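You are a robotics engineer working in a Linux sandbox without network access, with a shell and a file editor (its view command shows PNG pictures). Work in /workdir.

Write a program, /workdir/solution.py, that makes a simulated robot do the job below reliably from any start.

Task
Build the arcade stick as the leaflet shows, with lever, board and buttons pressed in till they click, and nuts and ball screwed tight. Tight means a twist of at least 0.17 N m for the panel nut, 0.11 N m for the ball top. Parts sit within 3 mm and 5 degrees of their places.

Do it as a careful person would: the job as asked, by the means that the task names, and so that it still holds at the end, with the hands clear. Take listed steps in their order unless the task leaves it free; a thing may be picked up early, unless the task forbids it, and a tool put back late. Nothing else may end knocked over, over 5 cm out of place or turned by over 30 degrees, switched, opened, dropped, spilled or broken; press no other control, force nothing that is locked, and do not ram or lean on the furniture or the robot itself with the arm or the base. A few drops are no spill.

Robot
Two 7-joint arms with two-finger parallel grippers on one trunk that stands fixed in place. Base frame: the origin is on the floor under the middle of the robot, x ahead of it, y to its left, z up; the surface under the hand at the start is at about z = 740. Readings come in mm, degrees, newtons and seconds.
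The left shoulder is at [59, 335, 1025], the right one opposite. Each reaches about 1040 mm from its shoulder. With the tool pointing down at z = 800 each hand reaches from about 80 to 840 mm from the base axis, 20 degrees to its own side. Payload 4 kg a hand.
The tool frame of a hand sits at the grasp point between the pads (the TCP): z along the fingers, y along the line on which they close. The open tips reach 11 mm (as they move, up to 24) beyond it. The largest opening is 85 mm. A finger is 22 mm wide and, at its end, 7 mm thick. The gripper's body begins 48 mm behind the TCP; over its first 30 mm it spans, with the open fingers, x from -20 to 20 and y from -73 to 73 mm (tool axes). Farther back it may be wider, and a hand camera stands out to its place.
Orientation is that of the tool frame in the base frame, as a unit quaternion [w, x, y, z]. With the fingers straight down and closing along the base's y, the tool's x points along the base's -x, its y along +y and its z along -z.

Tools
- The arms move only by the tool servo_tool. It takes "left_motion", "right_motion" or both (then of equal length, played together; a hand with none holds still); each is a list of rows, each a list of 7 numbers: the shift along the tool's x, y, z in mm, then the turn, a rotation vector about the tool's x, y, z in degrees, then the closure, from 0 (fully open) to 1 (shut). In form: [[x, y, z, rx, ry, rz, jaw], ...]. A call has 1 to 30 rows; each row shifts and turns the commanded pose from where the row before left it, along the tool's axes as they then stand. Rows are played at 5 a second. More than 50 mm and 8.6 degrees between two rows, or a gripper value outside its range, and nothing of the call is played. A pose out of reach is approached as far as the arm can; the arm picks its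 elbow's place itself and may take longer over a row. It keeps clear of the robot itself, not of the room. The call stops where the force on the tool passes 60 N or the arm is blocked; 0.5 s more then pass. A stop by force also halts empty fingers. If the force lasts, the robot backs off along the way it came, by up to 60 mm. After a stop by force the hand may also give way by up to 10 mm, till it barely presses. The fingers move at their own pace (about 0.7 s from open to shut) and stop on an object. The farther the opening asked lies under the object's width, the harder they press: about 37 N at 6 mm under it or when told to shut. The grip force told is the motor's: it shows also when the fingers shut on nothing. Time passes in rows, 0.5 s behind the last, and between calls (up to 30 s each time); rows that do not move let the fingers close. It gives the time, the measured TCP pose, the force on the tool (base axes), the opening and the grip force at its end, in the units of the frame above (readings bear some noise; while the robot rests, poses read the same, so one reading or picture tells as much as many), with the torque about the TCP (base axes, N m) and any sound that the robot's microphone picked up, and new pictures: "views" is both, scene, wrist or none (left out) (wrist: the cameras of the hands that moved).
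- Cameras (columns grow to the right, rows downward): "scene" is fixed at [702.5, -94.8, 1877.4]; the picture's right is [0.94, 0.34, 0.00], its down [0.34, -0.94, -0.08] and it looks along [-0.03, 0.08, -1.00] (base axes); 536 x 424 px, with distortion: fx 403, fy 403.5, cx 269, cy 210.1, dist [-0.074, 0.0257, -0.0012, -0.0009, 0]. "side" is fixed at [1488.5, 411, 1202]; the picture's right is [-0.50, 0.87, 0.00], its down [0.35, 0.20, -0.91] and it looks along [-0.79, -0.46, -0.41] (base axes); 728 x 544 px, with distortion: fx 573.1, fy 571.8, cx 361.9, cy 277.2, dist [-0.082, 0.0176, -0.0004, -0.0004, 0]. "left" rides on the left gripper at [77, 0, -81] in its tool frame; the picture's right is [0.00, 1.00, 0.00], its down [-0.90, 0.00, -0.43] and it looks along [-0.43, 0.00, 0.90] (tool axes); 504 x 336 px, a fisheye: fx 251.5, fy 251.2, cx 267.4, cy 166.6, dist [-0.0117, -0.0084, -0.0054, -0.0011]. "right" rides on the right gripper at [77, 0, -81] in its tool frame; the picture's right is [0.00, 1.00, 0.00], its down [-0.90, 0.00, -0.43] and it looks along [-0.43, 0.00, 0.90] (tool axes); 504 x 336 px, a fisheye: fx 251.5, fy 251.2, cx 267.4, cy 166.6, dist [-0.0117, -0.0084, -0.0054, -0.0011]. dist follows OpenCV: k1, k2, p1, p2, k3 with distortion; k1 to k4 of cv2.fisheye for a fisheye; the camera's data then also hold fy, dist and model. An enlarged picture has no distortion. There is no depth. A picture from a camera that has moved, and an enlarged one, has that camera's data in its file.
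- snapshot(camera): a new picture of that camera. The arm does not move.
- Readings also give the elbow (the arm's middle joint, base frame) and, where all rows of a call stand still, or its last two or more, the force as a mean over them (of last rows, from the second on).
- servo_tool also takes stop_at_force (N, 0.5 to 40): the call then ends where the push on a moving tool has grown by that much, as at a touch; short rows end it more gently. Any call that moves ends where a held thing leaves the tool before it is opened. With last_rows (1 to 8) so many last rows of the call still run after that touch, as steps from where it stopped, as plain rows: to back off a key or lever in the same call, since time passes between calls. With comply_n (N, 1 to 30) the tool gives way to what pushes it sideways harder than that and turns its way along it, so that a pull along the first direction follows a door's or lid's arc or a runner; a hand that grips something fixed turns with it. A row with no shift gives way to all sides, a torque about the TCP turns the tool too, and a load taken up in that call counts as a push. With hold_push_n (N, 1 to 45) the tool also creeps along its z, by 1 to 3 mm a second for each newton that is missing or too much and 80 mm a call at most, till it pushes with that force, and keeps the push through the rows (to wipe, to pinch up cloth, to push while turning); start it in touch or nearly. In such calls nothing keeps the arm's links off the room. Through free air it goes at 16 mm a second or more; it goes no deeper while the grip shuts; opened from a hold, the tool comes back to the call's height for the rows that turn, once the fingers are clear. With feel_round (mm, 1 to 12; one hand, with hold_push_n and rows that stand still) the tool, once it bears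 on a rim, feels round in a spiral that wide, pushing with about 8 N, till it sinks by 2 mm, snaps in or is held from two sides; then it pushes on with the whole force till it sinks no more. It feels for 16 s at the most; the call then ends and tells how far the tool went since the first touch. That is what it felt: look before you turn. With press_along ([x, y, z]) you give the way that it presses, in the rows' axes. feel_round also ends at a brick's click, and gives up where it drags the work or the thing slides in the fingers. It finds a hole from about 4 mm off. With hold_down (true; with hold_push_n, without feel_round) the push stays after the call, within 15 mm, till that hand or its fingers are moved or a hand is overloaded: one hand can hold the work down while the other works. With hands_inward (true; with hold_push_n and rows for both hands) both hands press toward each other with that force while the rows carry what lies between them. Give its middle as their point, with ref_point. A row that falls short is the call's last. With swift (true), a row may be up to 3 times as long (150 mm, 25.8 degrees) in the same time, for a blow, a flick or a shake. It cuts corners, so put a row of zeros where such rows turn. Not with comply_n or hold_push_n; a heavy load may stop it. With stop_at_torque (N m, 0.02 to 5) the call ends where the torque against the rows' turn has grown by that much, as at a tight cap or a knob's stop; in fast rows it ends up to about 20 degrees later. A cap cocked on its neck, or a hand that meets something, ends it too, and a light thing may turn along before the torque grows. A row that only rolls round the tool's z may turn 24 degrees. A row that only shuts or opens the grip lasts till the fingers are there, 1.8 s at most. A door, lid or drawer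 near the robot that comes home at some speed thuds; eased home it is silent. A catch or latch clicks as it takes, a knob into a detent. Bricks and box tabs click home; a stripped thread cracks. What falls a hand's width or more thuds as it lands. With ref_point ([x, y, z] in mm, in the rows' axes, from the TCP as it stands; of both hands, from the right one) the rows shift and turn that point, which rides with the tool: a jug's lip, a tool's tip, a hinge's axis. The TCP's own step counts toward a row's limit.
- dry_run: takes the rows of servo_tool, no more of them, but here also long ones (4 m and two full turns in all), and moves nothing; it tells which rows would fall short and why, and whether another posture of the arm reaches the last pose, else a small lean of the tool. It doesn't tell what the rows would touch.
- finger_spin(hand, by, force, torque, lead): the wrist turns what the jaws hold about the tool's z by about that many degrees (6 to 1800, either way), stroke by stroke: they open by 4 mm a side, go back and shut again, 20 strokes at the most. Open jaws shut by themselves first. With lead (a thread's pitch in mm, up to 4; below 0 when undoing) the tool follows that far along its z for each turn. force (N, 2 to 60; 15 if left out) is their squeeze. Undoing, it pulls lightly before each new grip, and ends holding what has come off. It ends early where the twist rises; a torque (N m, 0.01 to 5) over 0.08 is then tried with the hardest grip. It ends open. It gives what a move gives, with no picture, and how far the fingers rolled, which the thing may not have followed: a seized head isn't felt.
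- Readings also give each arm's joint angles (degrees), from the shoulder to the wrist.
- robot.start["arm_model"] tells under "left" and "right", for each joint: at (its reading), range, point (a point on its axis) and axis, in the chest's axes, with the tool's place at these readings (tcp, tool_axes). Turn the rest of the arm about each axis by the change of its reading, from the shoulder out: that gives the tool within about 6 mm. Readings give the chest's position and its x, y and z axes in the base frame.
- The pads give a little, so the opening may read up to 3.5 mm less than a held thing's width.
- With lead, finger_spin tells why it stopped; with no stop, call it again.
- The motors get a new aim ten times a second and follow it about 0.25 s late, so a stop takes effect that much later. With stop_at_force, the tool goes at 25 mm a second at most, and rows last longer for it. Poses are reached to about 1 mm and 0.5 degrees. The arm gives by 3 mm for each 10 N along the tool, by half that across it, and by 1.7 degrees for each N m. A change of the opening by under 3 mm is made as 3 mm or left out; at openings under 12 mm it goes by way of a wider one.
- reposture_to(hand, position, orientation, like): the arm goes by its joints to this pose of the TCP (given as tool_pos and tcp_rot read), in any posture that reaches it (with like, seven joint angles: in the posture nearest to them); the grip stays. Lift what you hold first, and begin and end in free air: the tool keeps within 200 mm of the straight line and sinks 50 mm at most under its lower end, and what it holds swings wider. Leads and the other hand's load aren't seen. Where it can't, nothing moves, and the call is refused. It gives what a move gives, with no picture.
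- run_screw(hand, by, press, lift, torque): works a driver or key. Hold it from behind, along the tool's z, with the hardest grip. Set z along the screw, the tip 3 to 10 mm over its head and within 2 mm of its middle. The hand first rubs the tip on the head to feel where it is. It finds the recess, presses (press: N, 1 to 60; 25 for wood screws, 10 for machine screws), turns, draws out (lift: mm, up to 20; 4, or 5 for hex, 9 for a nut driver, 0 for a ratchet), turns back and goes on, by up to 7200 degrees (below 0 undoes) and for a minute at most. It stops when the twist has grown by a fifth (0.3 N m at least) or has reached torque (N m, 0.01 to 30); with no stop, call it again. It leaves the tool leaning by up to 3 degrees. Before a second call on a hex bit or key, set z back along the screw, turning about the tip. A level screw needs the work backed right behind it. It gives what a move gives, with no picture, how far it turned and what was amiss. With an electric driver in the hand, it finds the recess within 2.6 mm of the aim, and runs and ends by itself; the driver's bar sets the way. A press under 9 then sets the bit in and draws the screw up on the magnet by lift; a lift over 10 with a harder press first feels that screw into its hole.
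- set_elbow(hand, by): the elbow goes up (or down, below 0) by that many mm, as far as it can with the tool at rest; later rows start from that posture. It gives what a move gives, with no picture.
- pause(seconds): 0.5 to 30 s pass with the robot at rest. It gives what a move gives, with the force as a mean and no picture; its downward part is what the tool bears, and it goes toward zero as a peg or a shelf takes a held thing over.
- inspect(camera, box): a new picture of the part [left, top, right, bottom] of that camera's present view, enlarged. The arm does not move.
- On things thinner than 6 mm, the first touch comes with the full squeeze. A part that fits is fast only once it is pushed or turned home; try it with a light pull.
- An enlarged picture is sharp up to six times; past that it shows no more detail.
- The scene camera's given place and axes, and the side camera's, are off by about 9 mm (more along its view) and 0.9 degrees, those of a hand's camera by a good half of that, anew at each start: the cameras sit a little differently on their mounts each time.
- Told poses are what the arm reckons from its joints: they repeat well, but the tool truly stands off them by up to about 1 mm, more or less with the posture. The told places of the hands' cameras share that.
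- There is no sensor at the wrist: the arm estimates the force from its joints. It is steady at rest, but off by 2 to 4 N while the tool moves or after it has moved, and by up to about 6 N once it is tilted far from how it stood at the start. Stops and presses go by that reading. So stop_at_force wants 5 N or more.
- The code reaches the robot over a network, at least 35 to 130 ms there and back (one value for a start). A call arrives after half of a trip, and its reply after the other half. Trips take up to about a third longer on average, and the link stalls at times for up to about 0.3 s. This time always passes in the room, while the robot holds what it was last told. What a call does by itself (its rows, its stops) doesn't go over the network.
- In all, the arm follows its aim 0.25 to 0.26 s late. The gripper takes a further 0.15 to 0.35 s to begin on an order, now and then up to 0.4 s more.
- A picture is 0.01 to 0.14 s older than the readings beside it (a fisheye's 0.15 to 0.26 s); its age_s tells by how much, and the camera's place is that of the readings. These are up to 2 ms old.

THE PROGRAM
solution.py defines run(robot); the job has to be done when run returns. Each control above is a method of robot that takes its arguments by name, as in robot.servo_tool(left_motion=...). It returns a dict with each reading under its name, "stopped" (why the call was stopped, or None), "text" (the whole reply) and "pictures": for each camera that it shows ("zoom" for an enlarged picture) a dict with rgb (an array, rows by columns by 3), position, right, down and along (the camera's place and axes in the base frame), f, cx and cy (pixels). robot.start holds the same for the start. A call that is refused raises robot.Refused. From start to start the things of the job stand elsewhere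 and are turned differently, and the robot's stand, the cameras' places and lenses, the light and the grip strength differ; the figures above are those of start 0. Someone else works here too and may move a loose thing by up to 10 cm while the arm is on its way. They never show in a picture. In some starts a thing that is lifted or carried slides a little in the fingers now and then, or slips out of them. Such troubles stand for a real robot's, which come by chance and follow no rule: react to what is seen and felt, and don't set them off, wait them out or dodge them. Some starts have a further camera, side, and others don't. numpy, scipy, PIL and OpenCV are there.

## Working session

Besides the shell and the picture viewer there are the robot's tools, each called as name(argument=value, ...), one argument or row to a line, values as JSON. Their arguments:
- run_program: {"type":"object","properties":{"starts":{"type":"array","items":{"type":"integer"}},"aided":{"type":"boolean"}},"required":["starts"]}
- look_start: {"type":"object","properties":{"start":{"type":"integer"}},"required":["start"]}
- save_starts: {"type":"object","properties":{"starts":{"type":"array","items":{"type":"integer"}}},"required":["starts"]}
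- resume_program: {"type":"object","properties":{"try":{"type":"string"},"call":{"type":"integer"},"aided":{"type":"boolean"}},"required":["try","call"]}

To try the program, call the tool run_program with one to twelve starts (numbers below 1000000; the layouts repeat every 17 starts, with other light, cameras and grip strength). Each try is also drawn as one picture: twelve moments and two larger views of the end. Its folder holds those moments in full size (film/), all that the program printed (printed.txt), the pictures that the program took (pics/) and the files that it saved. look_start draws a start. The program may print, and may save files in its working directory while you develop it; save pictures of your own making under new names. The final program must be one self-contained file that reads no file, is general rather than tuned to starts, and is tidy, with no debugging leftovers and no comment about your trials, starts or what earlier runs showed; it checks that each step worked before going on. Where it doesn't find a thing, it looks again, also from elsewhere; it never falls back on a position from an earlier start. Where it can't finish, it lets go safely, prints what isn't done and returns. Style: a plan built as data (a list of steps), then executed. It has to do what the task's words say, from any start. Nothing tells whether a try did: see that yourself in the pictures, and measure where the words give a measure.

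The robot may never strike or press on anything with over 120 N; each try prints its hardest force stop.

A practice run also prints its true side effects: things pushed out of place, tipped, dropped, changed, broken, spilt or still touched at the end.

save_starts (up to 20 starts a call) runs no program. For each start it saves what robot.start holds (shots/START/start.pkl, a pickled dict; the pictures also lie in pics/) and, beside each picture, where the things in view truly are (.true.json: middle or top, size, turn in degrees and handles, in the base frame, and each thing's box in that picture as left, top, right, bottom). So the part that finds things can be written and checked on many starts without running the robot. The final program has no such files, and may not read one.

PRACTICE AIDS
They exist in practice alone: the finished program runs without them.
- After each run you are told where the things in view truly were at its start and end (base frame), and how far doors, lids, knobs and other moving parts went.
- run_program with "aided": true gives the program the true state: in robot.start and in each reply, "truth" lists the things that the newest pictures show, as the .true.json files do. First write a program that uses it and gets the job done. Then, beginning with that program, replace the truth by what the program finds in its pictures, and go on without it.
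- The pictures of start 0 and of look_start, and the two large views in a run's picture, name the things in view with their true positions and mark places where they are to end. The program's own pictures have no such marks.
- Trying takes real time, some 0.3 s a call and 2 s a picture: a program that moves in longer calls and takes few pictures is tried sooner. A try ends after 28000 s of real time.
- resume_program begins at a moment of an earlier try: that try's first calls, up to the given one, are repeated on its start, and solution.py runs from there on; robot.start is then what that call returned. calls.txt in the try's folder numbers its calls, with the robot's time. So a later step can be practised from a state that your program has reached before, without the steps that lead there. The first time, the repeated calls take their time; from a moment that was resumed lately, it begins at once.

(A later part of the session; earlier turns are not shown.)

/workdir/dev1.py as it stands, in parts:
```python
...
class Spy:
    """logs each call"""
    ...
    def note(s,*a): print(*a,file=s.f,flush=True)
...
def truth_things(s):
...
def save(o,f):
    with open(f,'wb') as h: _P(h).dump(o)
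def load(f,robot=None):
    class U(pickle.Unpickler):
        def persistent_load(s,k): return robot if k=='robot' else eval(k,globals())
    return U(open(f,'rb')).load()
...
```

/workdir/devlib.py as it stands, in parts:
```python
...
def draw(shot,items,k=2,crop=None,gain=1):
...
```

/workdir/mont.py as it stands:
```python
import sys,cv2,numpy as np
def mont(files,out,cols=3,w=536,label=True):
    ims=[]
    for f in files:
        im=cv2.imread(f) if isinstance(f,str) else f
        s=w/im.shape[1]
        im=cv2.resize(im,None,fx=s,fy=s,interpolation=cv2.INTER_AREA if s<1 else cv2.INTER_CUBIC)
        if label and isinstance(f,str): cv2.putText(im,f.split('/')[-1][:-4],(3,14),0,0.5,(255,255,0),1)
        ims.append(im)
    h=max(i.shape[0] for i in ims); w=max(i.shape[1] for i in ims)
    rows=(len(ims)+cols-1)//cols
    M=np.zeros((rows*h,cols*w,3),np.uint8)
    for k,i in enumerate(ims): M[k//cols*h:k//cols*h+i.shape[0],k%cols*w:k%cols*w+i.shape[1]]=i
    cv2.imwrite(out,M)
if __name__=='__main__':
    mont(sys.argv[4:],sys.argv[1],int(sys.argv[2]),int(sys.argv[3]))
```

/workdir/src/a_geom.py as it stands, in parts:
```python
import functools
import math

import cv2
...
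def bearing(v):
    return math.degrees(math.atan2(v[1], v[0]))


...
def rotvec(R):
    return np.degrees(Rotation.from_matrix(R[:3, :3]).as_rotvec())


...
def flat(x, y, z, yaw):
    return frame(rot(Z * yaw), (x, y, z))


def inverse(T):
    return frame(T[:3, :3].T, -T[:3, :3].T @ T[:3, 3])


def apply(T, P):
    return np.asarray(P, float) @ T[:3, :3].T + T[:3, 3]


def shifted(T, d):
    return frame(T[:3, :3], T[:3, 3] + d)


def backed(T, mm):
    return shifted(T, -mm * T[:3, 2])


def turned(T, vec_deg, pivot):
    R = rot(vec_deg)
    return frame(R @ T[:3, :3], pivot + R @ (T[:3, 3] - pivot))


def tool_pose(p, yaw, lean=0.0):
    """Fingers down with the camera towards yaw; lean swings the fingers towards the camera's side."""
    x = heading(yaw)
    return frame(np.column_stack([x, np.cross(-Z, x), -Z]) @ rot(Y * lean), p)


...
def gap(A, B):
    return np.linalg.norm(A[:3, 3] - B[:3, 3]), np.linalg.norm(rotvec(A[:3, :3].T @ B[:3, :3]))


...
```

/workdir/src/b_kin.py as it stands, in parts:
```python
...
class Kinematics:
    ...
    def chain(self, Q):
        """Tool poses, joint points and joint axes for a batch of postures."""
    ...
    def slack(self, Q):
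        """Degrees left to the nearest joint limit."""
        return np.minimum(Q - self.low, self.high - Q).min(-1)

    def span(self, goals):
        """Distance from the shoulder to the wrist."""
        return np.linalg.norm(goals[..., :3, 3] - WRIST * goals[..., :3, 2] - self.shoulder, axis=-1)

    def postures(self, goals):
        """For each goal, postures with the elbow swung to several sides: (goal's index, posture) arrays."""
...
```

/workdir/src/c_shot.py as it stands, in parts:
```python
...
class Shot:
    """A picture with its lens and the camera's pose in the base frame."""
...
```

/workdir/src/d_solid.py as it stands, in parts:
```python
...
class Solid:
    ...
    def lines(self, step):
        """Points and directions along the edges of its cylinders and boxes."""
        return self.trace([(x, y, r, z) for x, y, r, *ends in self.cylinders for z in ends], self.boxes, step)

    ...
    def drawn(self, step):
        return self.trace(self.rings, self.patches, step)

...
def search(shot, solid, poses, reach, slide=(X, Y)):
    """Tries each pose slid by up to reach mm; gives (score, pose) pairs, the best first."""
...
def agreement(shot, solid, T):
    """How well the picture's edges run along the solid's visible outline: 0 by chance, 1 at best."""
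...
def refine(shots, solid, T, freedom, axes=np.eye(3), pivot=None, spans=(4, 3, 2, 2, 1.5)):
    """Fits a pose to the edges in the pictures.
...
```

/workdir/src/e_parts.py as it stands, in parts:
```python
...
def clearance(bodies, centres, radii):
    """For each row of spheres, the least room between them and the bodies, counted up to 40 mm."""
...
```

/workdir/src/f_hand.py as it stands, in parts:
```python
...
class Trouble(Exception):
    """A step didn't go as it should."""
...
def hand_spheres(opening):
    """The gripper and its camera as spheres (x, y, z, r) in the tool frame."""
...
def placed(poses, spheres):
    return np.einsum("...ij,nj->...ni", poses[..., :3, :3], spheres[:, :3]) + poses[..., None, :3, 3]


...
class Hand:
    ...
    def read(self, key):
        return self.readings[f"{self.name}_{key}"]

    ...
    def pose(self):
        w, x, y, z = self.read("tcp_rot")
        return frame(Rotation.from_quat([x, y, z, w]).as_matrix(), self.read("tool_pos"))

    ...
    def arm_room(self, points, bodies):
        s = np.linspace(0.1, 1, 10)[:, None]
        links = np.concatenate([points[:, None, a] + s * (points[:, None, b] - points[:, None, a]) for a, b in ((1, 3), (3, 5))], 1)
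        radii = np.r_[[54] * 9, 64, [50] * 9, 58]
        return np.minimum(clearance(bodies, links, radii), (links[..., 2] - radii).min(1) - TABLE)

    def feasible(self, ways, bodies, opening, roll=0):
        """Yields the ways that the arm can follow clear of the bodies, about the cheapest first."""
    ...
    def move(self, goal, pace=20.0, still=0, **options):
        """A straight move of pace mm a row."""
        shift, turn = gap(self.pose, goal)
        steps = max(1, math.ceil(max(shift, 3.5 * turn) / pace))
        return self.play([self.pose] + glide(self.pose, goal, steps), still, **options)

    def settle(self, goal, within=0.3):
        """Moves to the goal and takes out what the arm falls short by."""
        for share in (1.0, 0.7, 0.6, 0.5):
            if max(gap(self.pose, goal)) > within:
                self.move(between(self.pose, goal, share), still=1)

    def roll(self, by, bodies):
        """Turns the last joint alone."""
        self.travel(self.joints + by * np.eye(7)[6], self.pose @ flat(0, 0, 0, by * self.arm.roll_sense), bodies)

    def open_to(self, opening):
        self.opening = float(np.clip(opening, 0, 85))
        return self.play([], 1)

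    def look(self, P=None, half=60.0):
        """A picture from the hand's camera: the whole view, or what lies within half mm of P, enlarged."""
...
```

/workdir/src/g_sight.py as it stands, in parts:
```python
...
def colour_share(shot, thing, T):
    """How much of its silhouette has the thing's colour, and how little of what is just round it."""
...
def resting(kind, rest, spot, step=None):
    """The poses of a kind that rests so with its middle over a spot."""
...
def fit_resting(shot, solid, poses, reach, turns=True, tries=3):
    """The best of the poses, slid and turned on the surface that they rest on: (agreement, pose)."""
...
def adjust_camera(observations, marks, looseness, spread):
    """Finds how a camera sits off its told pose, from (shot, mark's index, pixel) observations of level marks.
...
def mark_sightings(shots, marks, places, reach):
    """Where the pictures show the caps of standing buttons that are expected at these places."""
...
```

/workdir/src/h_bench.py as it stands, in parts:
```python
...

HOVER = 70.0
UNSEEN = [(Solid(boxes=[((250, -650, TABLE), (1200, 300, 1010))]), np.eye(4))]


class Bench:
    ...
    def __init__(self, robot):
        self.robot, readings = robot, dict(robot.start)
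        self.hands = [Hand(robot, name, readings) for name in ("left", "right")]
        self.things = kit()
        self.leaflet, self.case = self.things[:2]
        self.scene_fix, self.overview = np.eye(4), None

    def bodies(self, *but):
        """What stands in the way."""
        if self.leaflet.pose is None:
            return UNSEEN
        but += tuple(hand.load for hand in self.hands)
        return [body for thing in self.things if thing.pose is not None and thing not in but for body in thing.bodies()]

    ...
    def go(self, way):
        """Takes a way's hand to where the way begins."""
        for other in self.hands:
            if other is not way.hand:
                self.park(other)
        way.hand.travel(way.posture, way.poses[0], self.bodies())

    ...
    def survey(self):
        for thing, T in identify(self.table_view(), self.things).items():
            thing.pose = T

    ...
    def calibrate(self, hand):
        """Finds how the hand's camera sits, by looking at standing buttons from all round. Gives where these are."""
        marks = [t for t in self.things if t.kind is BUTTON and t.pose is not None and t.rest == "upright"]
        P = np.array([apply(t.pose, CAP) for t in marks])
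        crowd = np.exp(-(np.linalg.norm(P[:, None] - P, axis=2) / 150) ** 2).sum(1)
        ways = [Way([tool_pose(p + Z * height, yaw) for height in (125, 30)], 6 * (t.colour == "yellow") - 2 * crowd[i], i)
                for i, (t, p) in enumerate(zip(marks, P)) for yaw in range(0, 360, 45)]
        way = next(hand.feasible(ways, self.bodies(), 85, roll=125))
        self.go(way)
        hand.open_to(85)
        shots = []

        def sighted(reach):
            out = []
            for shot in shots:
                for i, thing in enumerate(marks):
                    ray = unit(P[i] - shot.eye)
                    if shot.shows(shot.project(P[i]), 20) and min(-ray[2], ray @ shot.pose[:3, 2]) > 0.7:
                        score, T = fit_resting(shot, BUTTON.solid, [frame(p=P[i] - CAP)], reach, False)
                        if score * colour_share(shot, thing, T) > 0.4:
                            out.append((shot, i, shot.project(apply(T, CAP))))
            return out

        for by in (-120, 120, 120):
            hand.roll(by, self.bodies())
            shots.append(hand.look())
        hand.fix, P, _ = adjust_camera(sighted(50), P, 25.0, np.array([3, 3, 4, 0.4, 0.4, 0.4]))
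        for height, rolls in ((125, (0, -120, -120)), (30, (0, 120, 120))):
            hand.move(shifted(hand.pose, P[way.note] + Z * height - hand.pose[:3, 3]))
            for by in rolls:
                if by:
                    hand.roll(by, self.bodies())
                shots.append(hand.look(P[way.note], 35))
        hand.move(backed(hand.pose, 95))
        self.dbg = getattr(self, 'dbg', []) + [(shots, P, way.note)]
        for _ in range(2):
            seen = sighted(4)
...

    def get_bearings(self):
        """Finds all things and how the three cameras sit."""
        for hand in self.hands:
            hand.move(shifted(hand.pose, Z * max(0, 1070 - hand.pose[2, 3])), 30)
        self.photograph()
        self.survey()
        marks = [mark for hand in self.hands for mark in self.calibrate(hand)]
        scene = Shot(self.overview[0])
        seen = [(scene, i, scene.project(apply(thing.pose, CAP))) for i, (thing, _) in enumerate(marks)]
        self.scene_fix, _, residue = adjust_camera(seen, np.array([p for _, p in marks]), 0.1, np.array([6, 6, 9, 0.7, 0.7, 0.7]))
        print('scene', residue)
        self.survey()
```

View /workdir/tmp/a.png

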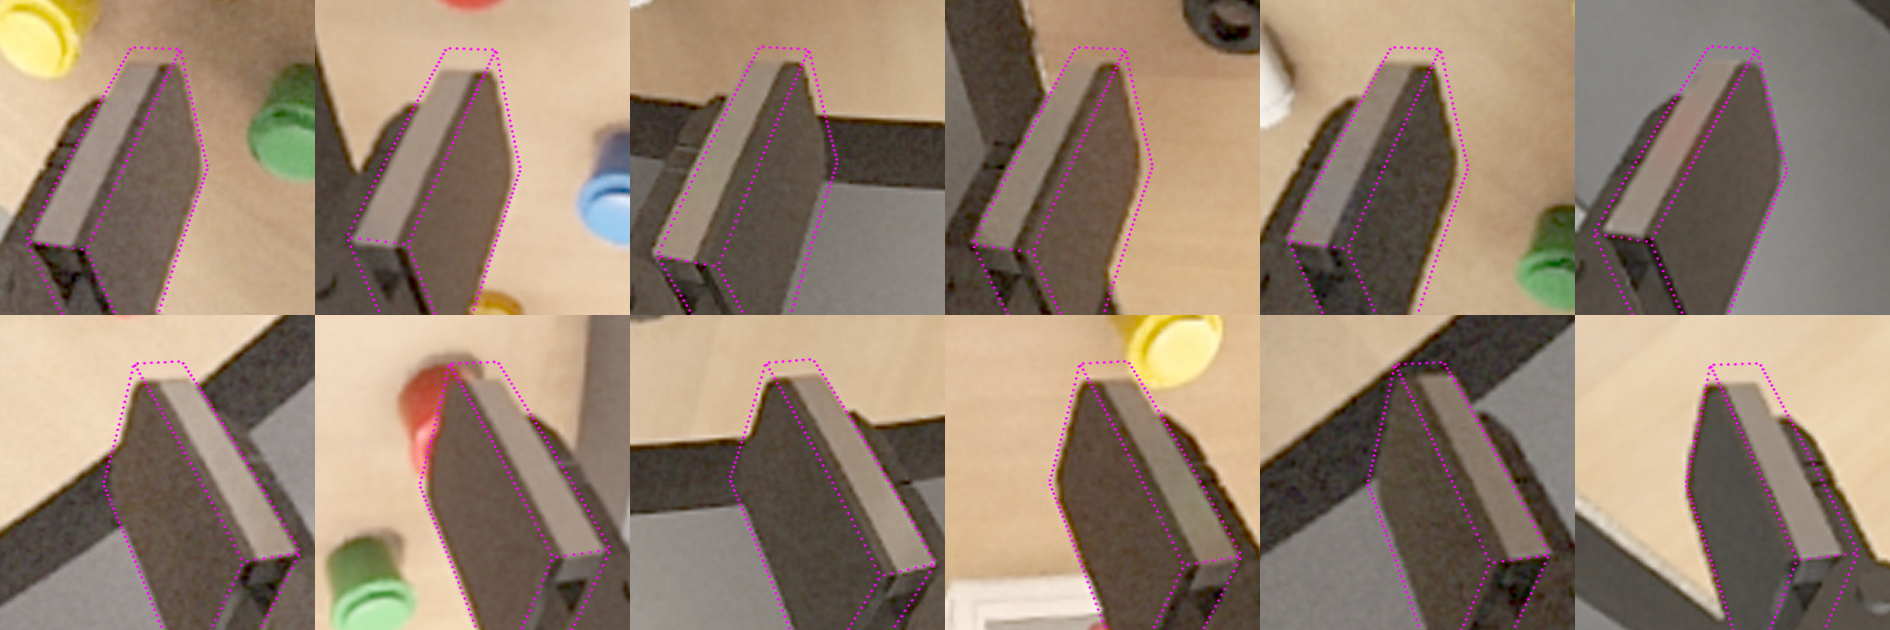

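```bash
cd /workdir && python - <<'E'
p='src/h_bench.py';s=open(p).read()
i=s.index("        shots = []\n\n        def sighted");j=s.index("    def get_bearings")
s=s[:i]+'''        shots = []
        for by in (-120, 120, 120):
            hand.roll(by, self.bodies())
            shots.append(hand.look())
        hand.fix, P, _ = adjust_camera(mark_sightings(shots, marks, P, 50), P, 25.0, WRIST_SPREAD)
        for height, rolls in ((125, (0, -120, -120)), (34, (0, 120, 120))):
            hand.move(shifted(hand.pose, P[way.note] + Z * height - hand.pose[:3, 3]))
            for by in rolls:
                if by:
                    hand.roll(by, self.bodies())
                shots.append(hand.look(P[way.note], 35))
        hand.move(backed(hand.pose, 90))
        for reach in (12, 4, 3):
            seen = mark_sightings(shots, marks, P, reach)
            hand.fix, P, misses = adjust_camera(seen, P, 25.0, WRIST_SPREAD)
        count = np.bincount([i for (_, i, _), miss in zip(seen, misses) if miss < 4], minlength=len(marks))
        return [(thing, p) for thing, p, n in zip(marks, P, count) if n > 1]

'''+s[j:]
s=s.replace("for height in (125, 30)], 6","for height in (125, 34)], 6")
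s=s.replace("HOVER = 70.0\n","HOVER = 70.0\nWRIST_SPREAD, SCENE_SPREAD = np.array([3, 3, 5, 0.4, 0.4, 0.4]), np.array([6, 6, 10, 0.7, 0.7, 0.7])\n")
s=s.replace('''        self.scene_fix, _, residue = adjust_camera(seen, np.array([p for _, p in marks]), 0.1, np.array([6, 6, 9, 0.7, 0.7, 0.7]))
        print('scene', residue)
''','''        self.scene_fix = adjust_camera(seen, np.array([p for _, p in marks]), 0.1, SCENE_SPREAD)[0]
''')
s+='''
    # the hands' cameras

    def locate(self, hand, thing, reach=25.0):
        """Measures a loose thing from where the hand stands. Tells whether it is there."""
        solid = thing.kind.solid
        shot = hand.look(thing.middle, solid.radius + reach + 8) if solid.radius < 70 else hand.look()
        if thing.rest == "lying" and thing.kind is not LEVER:
            turns = range(0, 360, 12)
        else:
            turns = [0] if thing.rest != "lying" and not thing.kind.period else (-12, -6, 0, 6, 12)
        poses = [turned(thing.pose, Z * a, thing.middle) for a in turns]
        score, T = fit_resting(shot, solid, poses, reach, len(poses) > 1, 5)
        score *= colour_share(shot, thing, T)
        trace("locate", thing.name, score, apply(T, solid.middle) - thing.middle, gap(T, thing.pose)[1], shot=shot, items=[(solid, T)])
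        if score > SURE:
            thing.pose = T
        return score > SURE

    def check_load(self, hand):
        """Measures how the held thing sits between the fingers."""
        solid, T = hand.load.kind.solid, hand.pose @ hand.hold
        shot = hand.look(apply(T, solid.middle), solid.radius + 14)
        axes, grip = hand.pose[:3, :3], apply(hand.pose, Z * 15)
        poses = [turned(T, axes[:, 1] * a, grip) for a in (0, -8, 8, -16, 16)]
        found = search(shot, solid, poses, 8, (axes[:, 1], axes[:, 2]))
        fits = [refine([shot], solid, start, [1, 0.5, 4, 1, 5, 1], axes, grip) for start in [T] + [T for _, T in found[:2]]]
        scores = [agreement(shot, solid, T) for T in fits]
        T = fits[int(np.argmax(np.add(scores, [0.05, 0, 0][:len(scores)])))]
        hold = inverse(hand.pose) @ T
        trace("load", hand.load.name, np.array(scores), apply(hold, solid.middle) - apply(hand.hold, solid.middle), rotvec(hold @ inverse(hand.hold)), shot=shot, items=[(solid, T)])
        return hold
'''
open(p,'w').write(s)
E
cat > src/i_carry.py <<'E'


# ---------------------------------------------------------------- taking things and putting them down

PLAY = 14.0
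LEANS = (0, 12, 24, 33, 42, 50, 57, 63, -15, -28)


def holds(thing, grips, leans):
    """Ways to take hold of a thing as it lies; each note is the grip."""
    ways = []
    for grip in grips:
        point, closing, width, bite = grip
        if closing is None:
            yaws = bearing(thing.pose[:3, 2]) + np.array([0, 180]) if thing.rest == "lying" else range(0, 360, 15)
        else:
            across = thing.pose[:3, :3] @ closing
            step = 90 if thing.kind.period == 90 and thing.rest == "upright" else 180
            yaws = bearing(across) + 90 + np.arange(0, 360, step) if abs(across[2]) < 0.3 else []
        for yaw in yaws:
            for lean in leans:
                T = backed(tool_pose(apply(thing.pose, point), yaw, lean), tip(width) - bite)
                low = placed(T, hand_spheres(width)[:4])[:, 2].min() - 1
                T = shifted(T, Z * max(0, TABLE + 2 - low))
                ways.append(Way([shifted(backed(T, HOVER - 20), Z * 20), backed(T, 30), T], abs(lean) / 12, grip))
    return ways


def landings(hold, poses, costs=None, rise=HOVER):
    """Ways to bring a thing that is held so down onto each of the poses; each note is that pose."""
    back = inverse(hold)
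    return [Way([shifted(T @ back, Z * up) for up in (rise, rise / 3, 0)], 0 if costs is None else costs[i], T)
            for i, T in enumerate(poses)]


def cheapest(ways):
    return min((way for way in ways if way), key=lambda way: way.cost, default=None)


class Carrier(Bench):
    """Takes things, and moves them to where they can be taken better."""

    def best_way(self, hands, ways, opening, but=(), roll=0):
        return cheapest(next(hand.feasible([Way(w.poses, w.cost, w.note) for w in ways], self.bodies(*but), opening, roll), None)
                        for hand in hands)

    def take(self, way, thing):
        """Looks at the thing, takes it the given way and lifts it. Tells whether the hand holds it."""
        hand, (point, _, width, _), planned = way.hand, way.note, thing.pose
        self.go(way)
        hand.open_to(85)
        if not self.locate(hand, thing):
            raise Trouble(f"the {thing.name} isn't where it was")
        change = thing.pose @ inverse(planned)
        if gap(thing.pose, planned)[1] > 12:
            return False
        hover, near, grip = [change @ T for T in way.poses]
        hand.open_to(width + PLAY)
        hand.settle(near)
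        if hand.move(grip, 5, 1, stop_at_force=12)["stopped"]:
            hand.move(hover)
            raise Trouble(f"the fingers met something at the {thing.name}")
        hand.settle(grip, 0.5)
        hand.open_to(width - 8)
        hand.hold = inverse(hand.pose) @ thing.pose
        hand.hold = shifted(hand.hold, -Y * apply(hand.hold, point)[1])
        hand.load = thing
        hand.move(shifted(hand.pose, Z * HOVER), 12)
        trace("took", thing.name, hand.width, width)
        return True

    def put(self, way):
        """Sets the load down the given way and leaves it."""
        hand, thing = way.hand, way.hand.load
        self.go(way)
        width = hand.width
        hold = self.check_load(hand)
        goal = way.note @ inverse(hold)
        hand.settle(shifted(goal, Z * 12), 0.6)
        hand.move(shifted(goal, -Z), 3, 1, stop_at_force=7)
        hand.open_to(width + PLAY)
        thing.pose, hand.load = way.note, None
        hand.move(backed(hand.pose, 35), 10)
        hand.move(shifted(hand.pose, Z * 45))

    def free_spots(self, thing, hands, count=14):
        """Spots of the table with room for the thing, handy for these hands: (spot, cost) pairs, the best first."""
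        grid = np.array([(x, y, TABLE) for x in range(240, 800, 15) for y in range(-450, 450, 15)], float)
        grid = grid[[cv2.pointPolygonTest(self.table, p[:2].tolist(), False) > 0 for p in grid]]
        room = clearance(self.bodies(thing), (grid + Z * 10)[:, None], 45.0) + 45 - thing.kind.solid.radius
        far = np.array([np.linalg.norm((grid - hand.arm.shoulder)[:, :2], axis=1) for hand in hands])
        cost = np.where(room > 10, 120 / np.maximum(room, 1), np.inf) + (np.maximum(far - 620, 0) + np.maximum(380 - far, 0)).min(0) / 15
        cost[((far > 700) | (far < 300)).all(0)] = np.inf
        spots = []
        while len(spots) < count and np.isfinite(cost.min()):
            i = cost.argmin()
            spots.append((grid[i], cost[i]))
            cost = np.where(np.linalg.norm(grid - grid[i], axis=1) < 45, np.inf, cost)
        return spots

    def plan_move(self, thing, rest, spots):
        """The best pair of ways to take the thing and set it down resting so on one of the spots, or None."""
        lie = resting(thing.kind, rest, (0, 0, 0), 360)[0]
        poses = [flat(*spot, yaw) @ lie for spot, _ in spots for yaw in range(0, 360, 30)]
        costs = np.repeat([cost for _, cost in spots], 12)
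        pairs = []
        for hand in self.hands:
            for grip in thing.kind.grips:
                ways = []
                for way in holds(thing, [grip], LEANS):
                    after = lie @ inverse(thing.pose) @ way.poses[-1]
                    lean = math.degrees(math.atan2(after[2, 0], -after[2, 2]))
                    if abs(after[2, 1]) < 0.2 and -36 < lean < 66:
                        way.cost += abs(lean) / 12
                        ways.append(way)
                for way in itertools.islice(hand.feasible(ways, self.bodies(thing), grip[2] + PLAY), 4):
                    hold = inverse(way.poses[-1]) @ thing.pose
                    down = self.best_way([hand], landings(hold, poses, costs), grip[2] + PLAY, [thing])
                    if down:
                        pairs.append((way.cost + down.cost, way, down))
                        break
        return min(pairs, key=lambda pair: pair[0])[1:] if pairs else None

    def stage(self, thing, hands):
        """Moves the thing one step towards standing upright within easy reach of one of these hands."""
        spots = self.free_spots(thing, hands)
        plan = self.plan_move(thing, "upright", spots) or self.plan_move(thing, thing.rest, spots)
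        if not plan:
            raise Trouble(f"no arm can get at the {thing.name}")
        way, down = plan
        trace("stage", thing.name, way.hand.name, way.note[2], way.poses[-1][:3, 2], down.poses[-1][:3, 2], down.note[:3, 3])
        if self.take(way, thing):
            down = self.best_way([way.hand], landings(way.hand.hold, [down.note]), way.note[2] + PLAY) or down
            self.put(down)
E
python - <<'E'
p='/workdir/src/a_geom.py';s=open(p).read()
s=s.replace("import functools\n","import functools\nimport itertools\n");open(p,'w').write(s)
p='/workdir/src/h_bench.py';s=open(p).read()
s=s.replace('''SCENE_SPREAD)[0]
        self.survey()
''','''SCENE_SPREAD)[0]
        self.survey()
        feet = [apply(T, solid.cloud) for solid, T in self.bodies(self.leaflet)]
        self.table = cv2.convexHull(np.float32(np.vstack(feet)[:, :2]))
''')
s=s.replace("self.scene_fix, self.overview = np.eye(4), None","self.scene_fix, self.overview, self.table = np.eye(4), None, None")
open(p,'w').write(s)
E
cat >> dev1.py <<'E'
SPY=[None];NPIC=[0]
_init=Spy.__init__
def _i(s,r,**k): _init(s,r,**k);SPY[0]=s
Spy.__init__=_i
def trace(*a,shot=None,items=()):
    msg=' '.join(f'{x:.2f}' if isinstance(x,float) else str(x).replace('  ',' ') for x in a)
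    if shot is not None and SPY[0]:
        NPIC[0]+=1;n=f'v{NPIC[0]:03d}';msg+=' '+n
        save((shot,items),n+'.pkl') if KEEP else None
        cv2.imwrite(n+'.jpg',draw(shot,items,504/shot.size[0] if not shot.fisheye else 1.5,gain=1.4))
    (SPY[0].note if SPY[0] else print)('##',msg)
KEEP=True
def _gs(s):
    d=dict(s.__dict__);d['rgb']=s.rgb.astype(np.uint8);d['fields']={};del d['smooth'],d['tone'];return d
def _ss(s,d):
    s.__dict__.update(d);s.rgb=np.float32(s.rgb);s.smooth=cv2.GaussianBlur(s.rgb,(0,0),.7);s.tone=cv2.transform(np.log(s.smooth+30),TONES)
Shot.__getstate__=_gs;Shot.__setstate__=_ss
def resume(robot,f,cls):
    robot=Spy(robot);b=load(f,robot);b.__class__=cls;robot.n=getattr(b,'calls',0)
    b.hands[0].readings.update({k:v for k,v in robot.start.items() if k!='pictures'});return b
def check(b,name):
    b.calls=b.robot.n;save(b,name+'.pkl');trace('checkpoint',name,b.calls)
def named(b,n): return [t for t in b.things if t.name==n and t.seat is None][0]
E
cat > tmp/t1.py <<'E'
exec(open('dev1.py').read())
del Shot.__getstate__,Shot.__setstate__
b=load('runs/012_start3/bench.pkl');b.__class__=Carrier
b.table=cv2.convexHull(np.float32(np.vstack([apply(T,s.cloud) for s,T in b.bodies(b.leaflet)])[:,:2]))
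for t in b.things:
    if t.kind in(LEVER,BOARD,SMALL):
        t0=time.time();spots=b.free_spots(t,b.hands)
        for rest in('upright',t.rest):
            p=b.plan_move(t,rest,spots)
            print(t.name,t.middle,rest,p and (p[0].hand.name,p[0].note,p[0].poses[-1][:3,2],p[1].poses[-1][:3,2],p[1].note[:3,3],p[0].cost,p[1].cost),time.time()-t0)
E
python tmp/t1.py
```

```text
lever [ 899.88 -247.    766.  ] upright None 0.02240920066833496
lever [ 899.88 -247.    766.  ] lying None 0.037267208099365234
board [1007.93 -220.68  746.5 ] upright None 0.023183822631835938
board [1007.93 -220.68  746.5 ] upright None 0.039403438568115234
small button [ 312.49 -295.8   753.  ] upright None 0.018491029739379883
small button [ 312.49 -295.8   753.  ] lying ('left', ((0, 0, 28.3), None, 28, 5), array([ 0.,  0., -1.]), array([ 0., -0., -1.]), array([533.47, 180.33, 751.59]), np.float64(4.766746976221991), np.float64(3.7915499794907515)) 0.1332840919494629
small button [ 818.45 -133.69  753.  ] upright None 0.01483917236328125
small button [ 818.45 -133.69  753.  ] lying ('right', ((0, 0, 28.3), None, 28, 5), array([ 0.25,  0.32, -0.91]), array([ 0.  ,  0.41, -0.91]), array([525.  , 178.06, 751.59]), np.float64(7.765453109435288), np.float64(4.018821502609635)) 0.07521796226501465
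```

```bash
cd /workdir && cat >> dev1.py <<'E'
def why(h,ways,bodies,opening):
    for w in ways:
        G=np.array(w.poses);sp=hand_spheres(opening);c=placed(G,sp);r=sp[:,3]
        low=(c[...,2]-r).min()-740;room=clearance(bodies,c,r).min()
        if h.arm.span(G).max()>760: continue
        i,Q=h.arm.postures(G[-1:])
        ar=h.arm_room(h.arm.chain(Q)[1],bodies) if len(Q) else None
        print(h.name,'z',G[-1][:3,2],'span',h.arm.span(G).round(),f'low {low:.1f}',(c[-1,:,2]-r).argmin(),f'room {room:.1f}',ar,h.arm.slack(Q) if len(Q) else '')
def fake_bench(s,cls):
    class R: start=pickle.load(open(f'/workdir/shots/{s%17}/start.pkl','rb'))
    b=cls(R);tt=truth_things(s)
    for t in b.things:
        c=[u for u in tt if u.kind is t.kind]
        if c: t.pose=c[0].pose;tt.remove(c[0])
    rng=np.random.default_rng(s)
    for t in b.things:
        while t.pose is None:
            p=np.array([rng.uniform(250,600),rng.uniform(-200,300),740])
            if clearance(b.bodies(),(p+Z*10)[None,None],20.)[0]>=38: t.pose=flat(*p,0)@t.kind.rests['upright']
    b.table=cv2.convexHull(np.float32(np.vstack([apply(T,s.cloud) for s,T in b.bodies(b.leaflet)])[:,:2]))
    return b
E
cat > tmp/t1.py <<'E'
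exec(open('dev1.py').read())
b=fake_bench(3,Carrier);h=b.hands[1]
for n in('lever','board','small button'):
    t=named(b,n)
    for g in t.kind.grips:
        print(n,g);why(h,holds(t,[g],LEANS),b.bodies(t),g[2]+PLAY)
E
python tmp/t1.py | cut -c1-170 | head -70
```

```text
lever ((0, 0, 29), array([0., 1., 0.]), 52, 6.5)
right z [ 0.44 -0.5  -0.74] span [740. 743. 751.] low 16.6 0 room 2.1 None 
right z [ 0.5  -0.58 -0.64] span [727. 732. 741.] low 15.9 0 room -1.3 None 
right z [ 0.55 -0.63 -0.54] span [720. 727. 736.] low 15.4 0 room -3.5 [40. 40. 40. 40. 40. 40. 40.] [ 9.56  8.91 10.2   8.28 10.71  7.77 10.81]
right z [ 0.58 -0.67 -0.45] span [718. 726. 735.] low 15.1 0 room -5.3 [40. 40. 40. 40. 40. 40. 40.] [11.67 11.03 12.26 10.39 12.69  9.82 12.71]
lever ((0, 0, 16), array([0., 1., 0.]), 52, 9)
right z [ 0.44 -0.5  -0.74] span [745. 749. 757.] low 14.8 0 room 8.1 None 
right z [ 0.5  -0.58 -0.64] span [732. 737. 746.] low 14.3 0 room 2.4 None 
right z [ 0.55 -0.63 -0.54] span [725. 732. 741.] low 14.0 0 room -1.9 None 
right z [ 0.58 -0.67 -0.45] span [722. 730. 740.] low 13.9 0 room -4.9 None 
lever ((0, 0, 16), array([1., 0., 0.]), 52, 9)
lever ((-12, 0, 16), array([0., 0., 1.]), 32.5, 2)
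right z [ 0.35  0.31 -0.88] span [737. 739. 747.] low 33.0 1 room -30.8 None 
right z [ 0.41  0.36 -0.84] span [715. 718. 728.] low 32.2 0 room -29.2 [  9.81   9.81   9.8    2.07   9.8  -10.44   8.4 ] [15.92 15.37 16.57 14.96 17.24 14.84 17.78]
right z [ 0.5   0.44 -0.74] span [679. 686. 699.] low 30.9 0 room -4.9 [12.88 12.9  12.87 12.91 11.84 12.92 -0.68] [34.89 34.39 35.49 34.01 36.18 33.89 36.76]
right z [ 0.58  0.5  -0.64] span [654. 663. 679.] low 29.9 0 room -20.3 [29.51 29.54 29.14 29.55 13.55 29.55 -8.99] [43.68 43.26 44.22 38.71 44.96 32.11 45.64]
right z [ 0.63  0.55 -0.54] span [637. 649. 666.] low 29.1 0 room -23.8 [ 40.    40.    40.    40.    18.    40.   -17.22] [45.93 40.8  48.87 34.04 49.68 27.64 47.95]
right z [ 0.67  0.58 -0.45] span [628. 641. 659.] low 28.5 0 room -22.0 [ 40.    40.    40.    40.    23.41  40.   -23.91] [41.17 35.56 46.8  28.29 50.33 23.01 46.46]
board ((0, 0, 8), array([0., 1., 0.]), 34, 4.5)
board ((0, 0, 8), array([1., 0., 0.]), 34, 4.5)
right z [ 0.67 -0.06 -0.74] span [713. 726. 745.] low 3.4 0 room 1.2 None 
right z [ 0.76 -0.07 -0.64] span [678. 693. 717.] low 3.2 0 room -7.0 [40.   40.   40.   31.83 40.   -6.86 40.  ] [26.74 26.19 27.25 25.54 27.74 25.04 28.04]
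right z [ 0.84 -0.07 -0.54] span [653. 672. 698.] low 3.0 0 room -14.5 [ 30.99  31.05  30.94  31.12  30.91 -10.94  30.91] [37.68 37.44 37.9  36.77 38.21 35.77 35.67]
right z [ 0.89 -0.08 -0.45] span [637. 658. 686.] low 2.9 0 room -17.5 [ 19.33  19.41  19.27  19.56  19.24 -27.43  19.24] [41.31 40.74 41.91 30.18 42.98 36.96 34.17]
small button ((0, 0, 28.3), None, 28, 5)
right z [ 0.16  0.21 -0.97] span [715. 714. 717.] low 8.1 1 room -9.8 [40.   40.   40.   40.   40.   13.05 40.  ] [25.86 25.27 26.49 24.78 27.11 24.53 27.55]
right z [ 0.28  0.37 -0.88] span [656. 659. 667.] low 6.2 1 room -24.9 [29.17 29.17 29.17 25.45 29.18  3.14 29.18] [49.05 38.81 49.64 25.58 50.3  17.52 49.41]
right z [ 0.13  0.17 -0.98] span [730. 728. 730.] low 8.5 0 room 25.6 [40.   40.   40.   40.   40.   27.34 40.  ] [15.94 15.35 16.58 14.87 17.22 14.65 17.67]
right z [ 0.24  0.32 -0.91] span [674. 675. 682.] low 6.7 0 room 7.1 [40.   40.   40.   40.   40.   11.38 40.  ] [43.53 42.98 44.14 42.52 44.78 42.28 45.27]
right z [ 0.33  0.43 -0.84] span [636. 640. 650.] low 5.5 0 room -6.5 [  6.26   6.27   6.27   4.38   6.28 -13.46   6.29] [54.76 54.29 55.33 48.77 56.01 40.55 51.91]
right z [ 0.4   0.53 -0.74] span [605. 612. 625.] low 4.5 0 room -24.8 [-35.   -35.01 -34.98 -36.57 -34.96 -48.92 -34.96] [57.15 52.87 60.23 46.2  60.27 37.01 54.24]
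right z [ 0.46  0.61 -0.64] span [583. 593. 608.] low 3.8 0 room -48.9 [-47.66 -47.64 -48.16 -47.65 -47.73 -47.67 -47.72] [52.43 47.95 57.09 41.57 55.88 32.65 52.39]
right z [ 0.5   0.67 -0.54] span [570. 582. 598.] low 3.3 0 room -55.8 [-25.46 -25.45 -25.44 -25.4  -47.25 -25.37 -46.72] [46.12 41.61 51.25 35.5  43.35 27.78 48.51]
right z [ 0.54  0.71 -0.45] span [564. 578. 594.] low 3.0 0 room -77.4 [-49.84 -49.78 -49.89 -49.74 -49.9  -49.72 -49.88] [39.49 34.96 39.66 29.   34.68 21.96 44.27]
```

```bash
cd /workdir && cat >> dev1.py <<'E'
def plot(b,label='',extra=(),k=.42):
    im=np.full((int(1000*k),int(1130*k),3),255,np.uint8)
    def px(P): P=np.atleast_2d(P);return np.c_[(P[:,0]-20)*k,(480-P[:,1])*k].round().astype(np.int32)
    for h in b.hands: cv2.circle(im,tuple(px(h.arm.shoulder)[0].tolist()),int(700*k),(200,200,200),1);cv2.circle(im,tuple(px(h.arm.shoulder)[0].tolist()),4,(0,0,0),-1)
    col={'red':(0,0,255),'yellow':(0,200,220),'green':(0,150,0),'blue':(255,0,0),'white':(200,0,200),'black':(0,0,0),'brass':(0,120,200),'grey':(90,90,90)}
    for t in b.things:
        for s,T in t.bodies():
            P=np.vstack([s.lines(2.)[0],s.drawn(2.)[0],s.cloud])
            for p in px(apply(T,P)): cv2.circle(im,tuple(p.tolist()),0,col[t.colour],-1)
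        if t.kind is CASE: cv2.circle(im,tuple(px(apply(t.pose,(*LEVER_AT,0)))[0].tolist()),6,(200,0,200),1)
    for P,c in extra:
        for p in px(P): cv2.circle(im,tuple(p.tolist()),1,c,-1)
    cv2.putText(im,str(label),(3,16),0,.55,(0,0,0),1);return im
E
cat > tmp/t1.py <<'E'
exec(open('dev1.py').read())
from mont import mont
mont([plot(fake_bench(s,Carrier),s,k=.35) for s in range(17)],'tmp/a.png',5,395)
E
python tmp/t1.py
```

```text
(no output)
```

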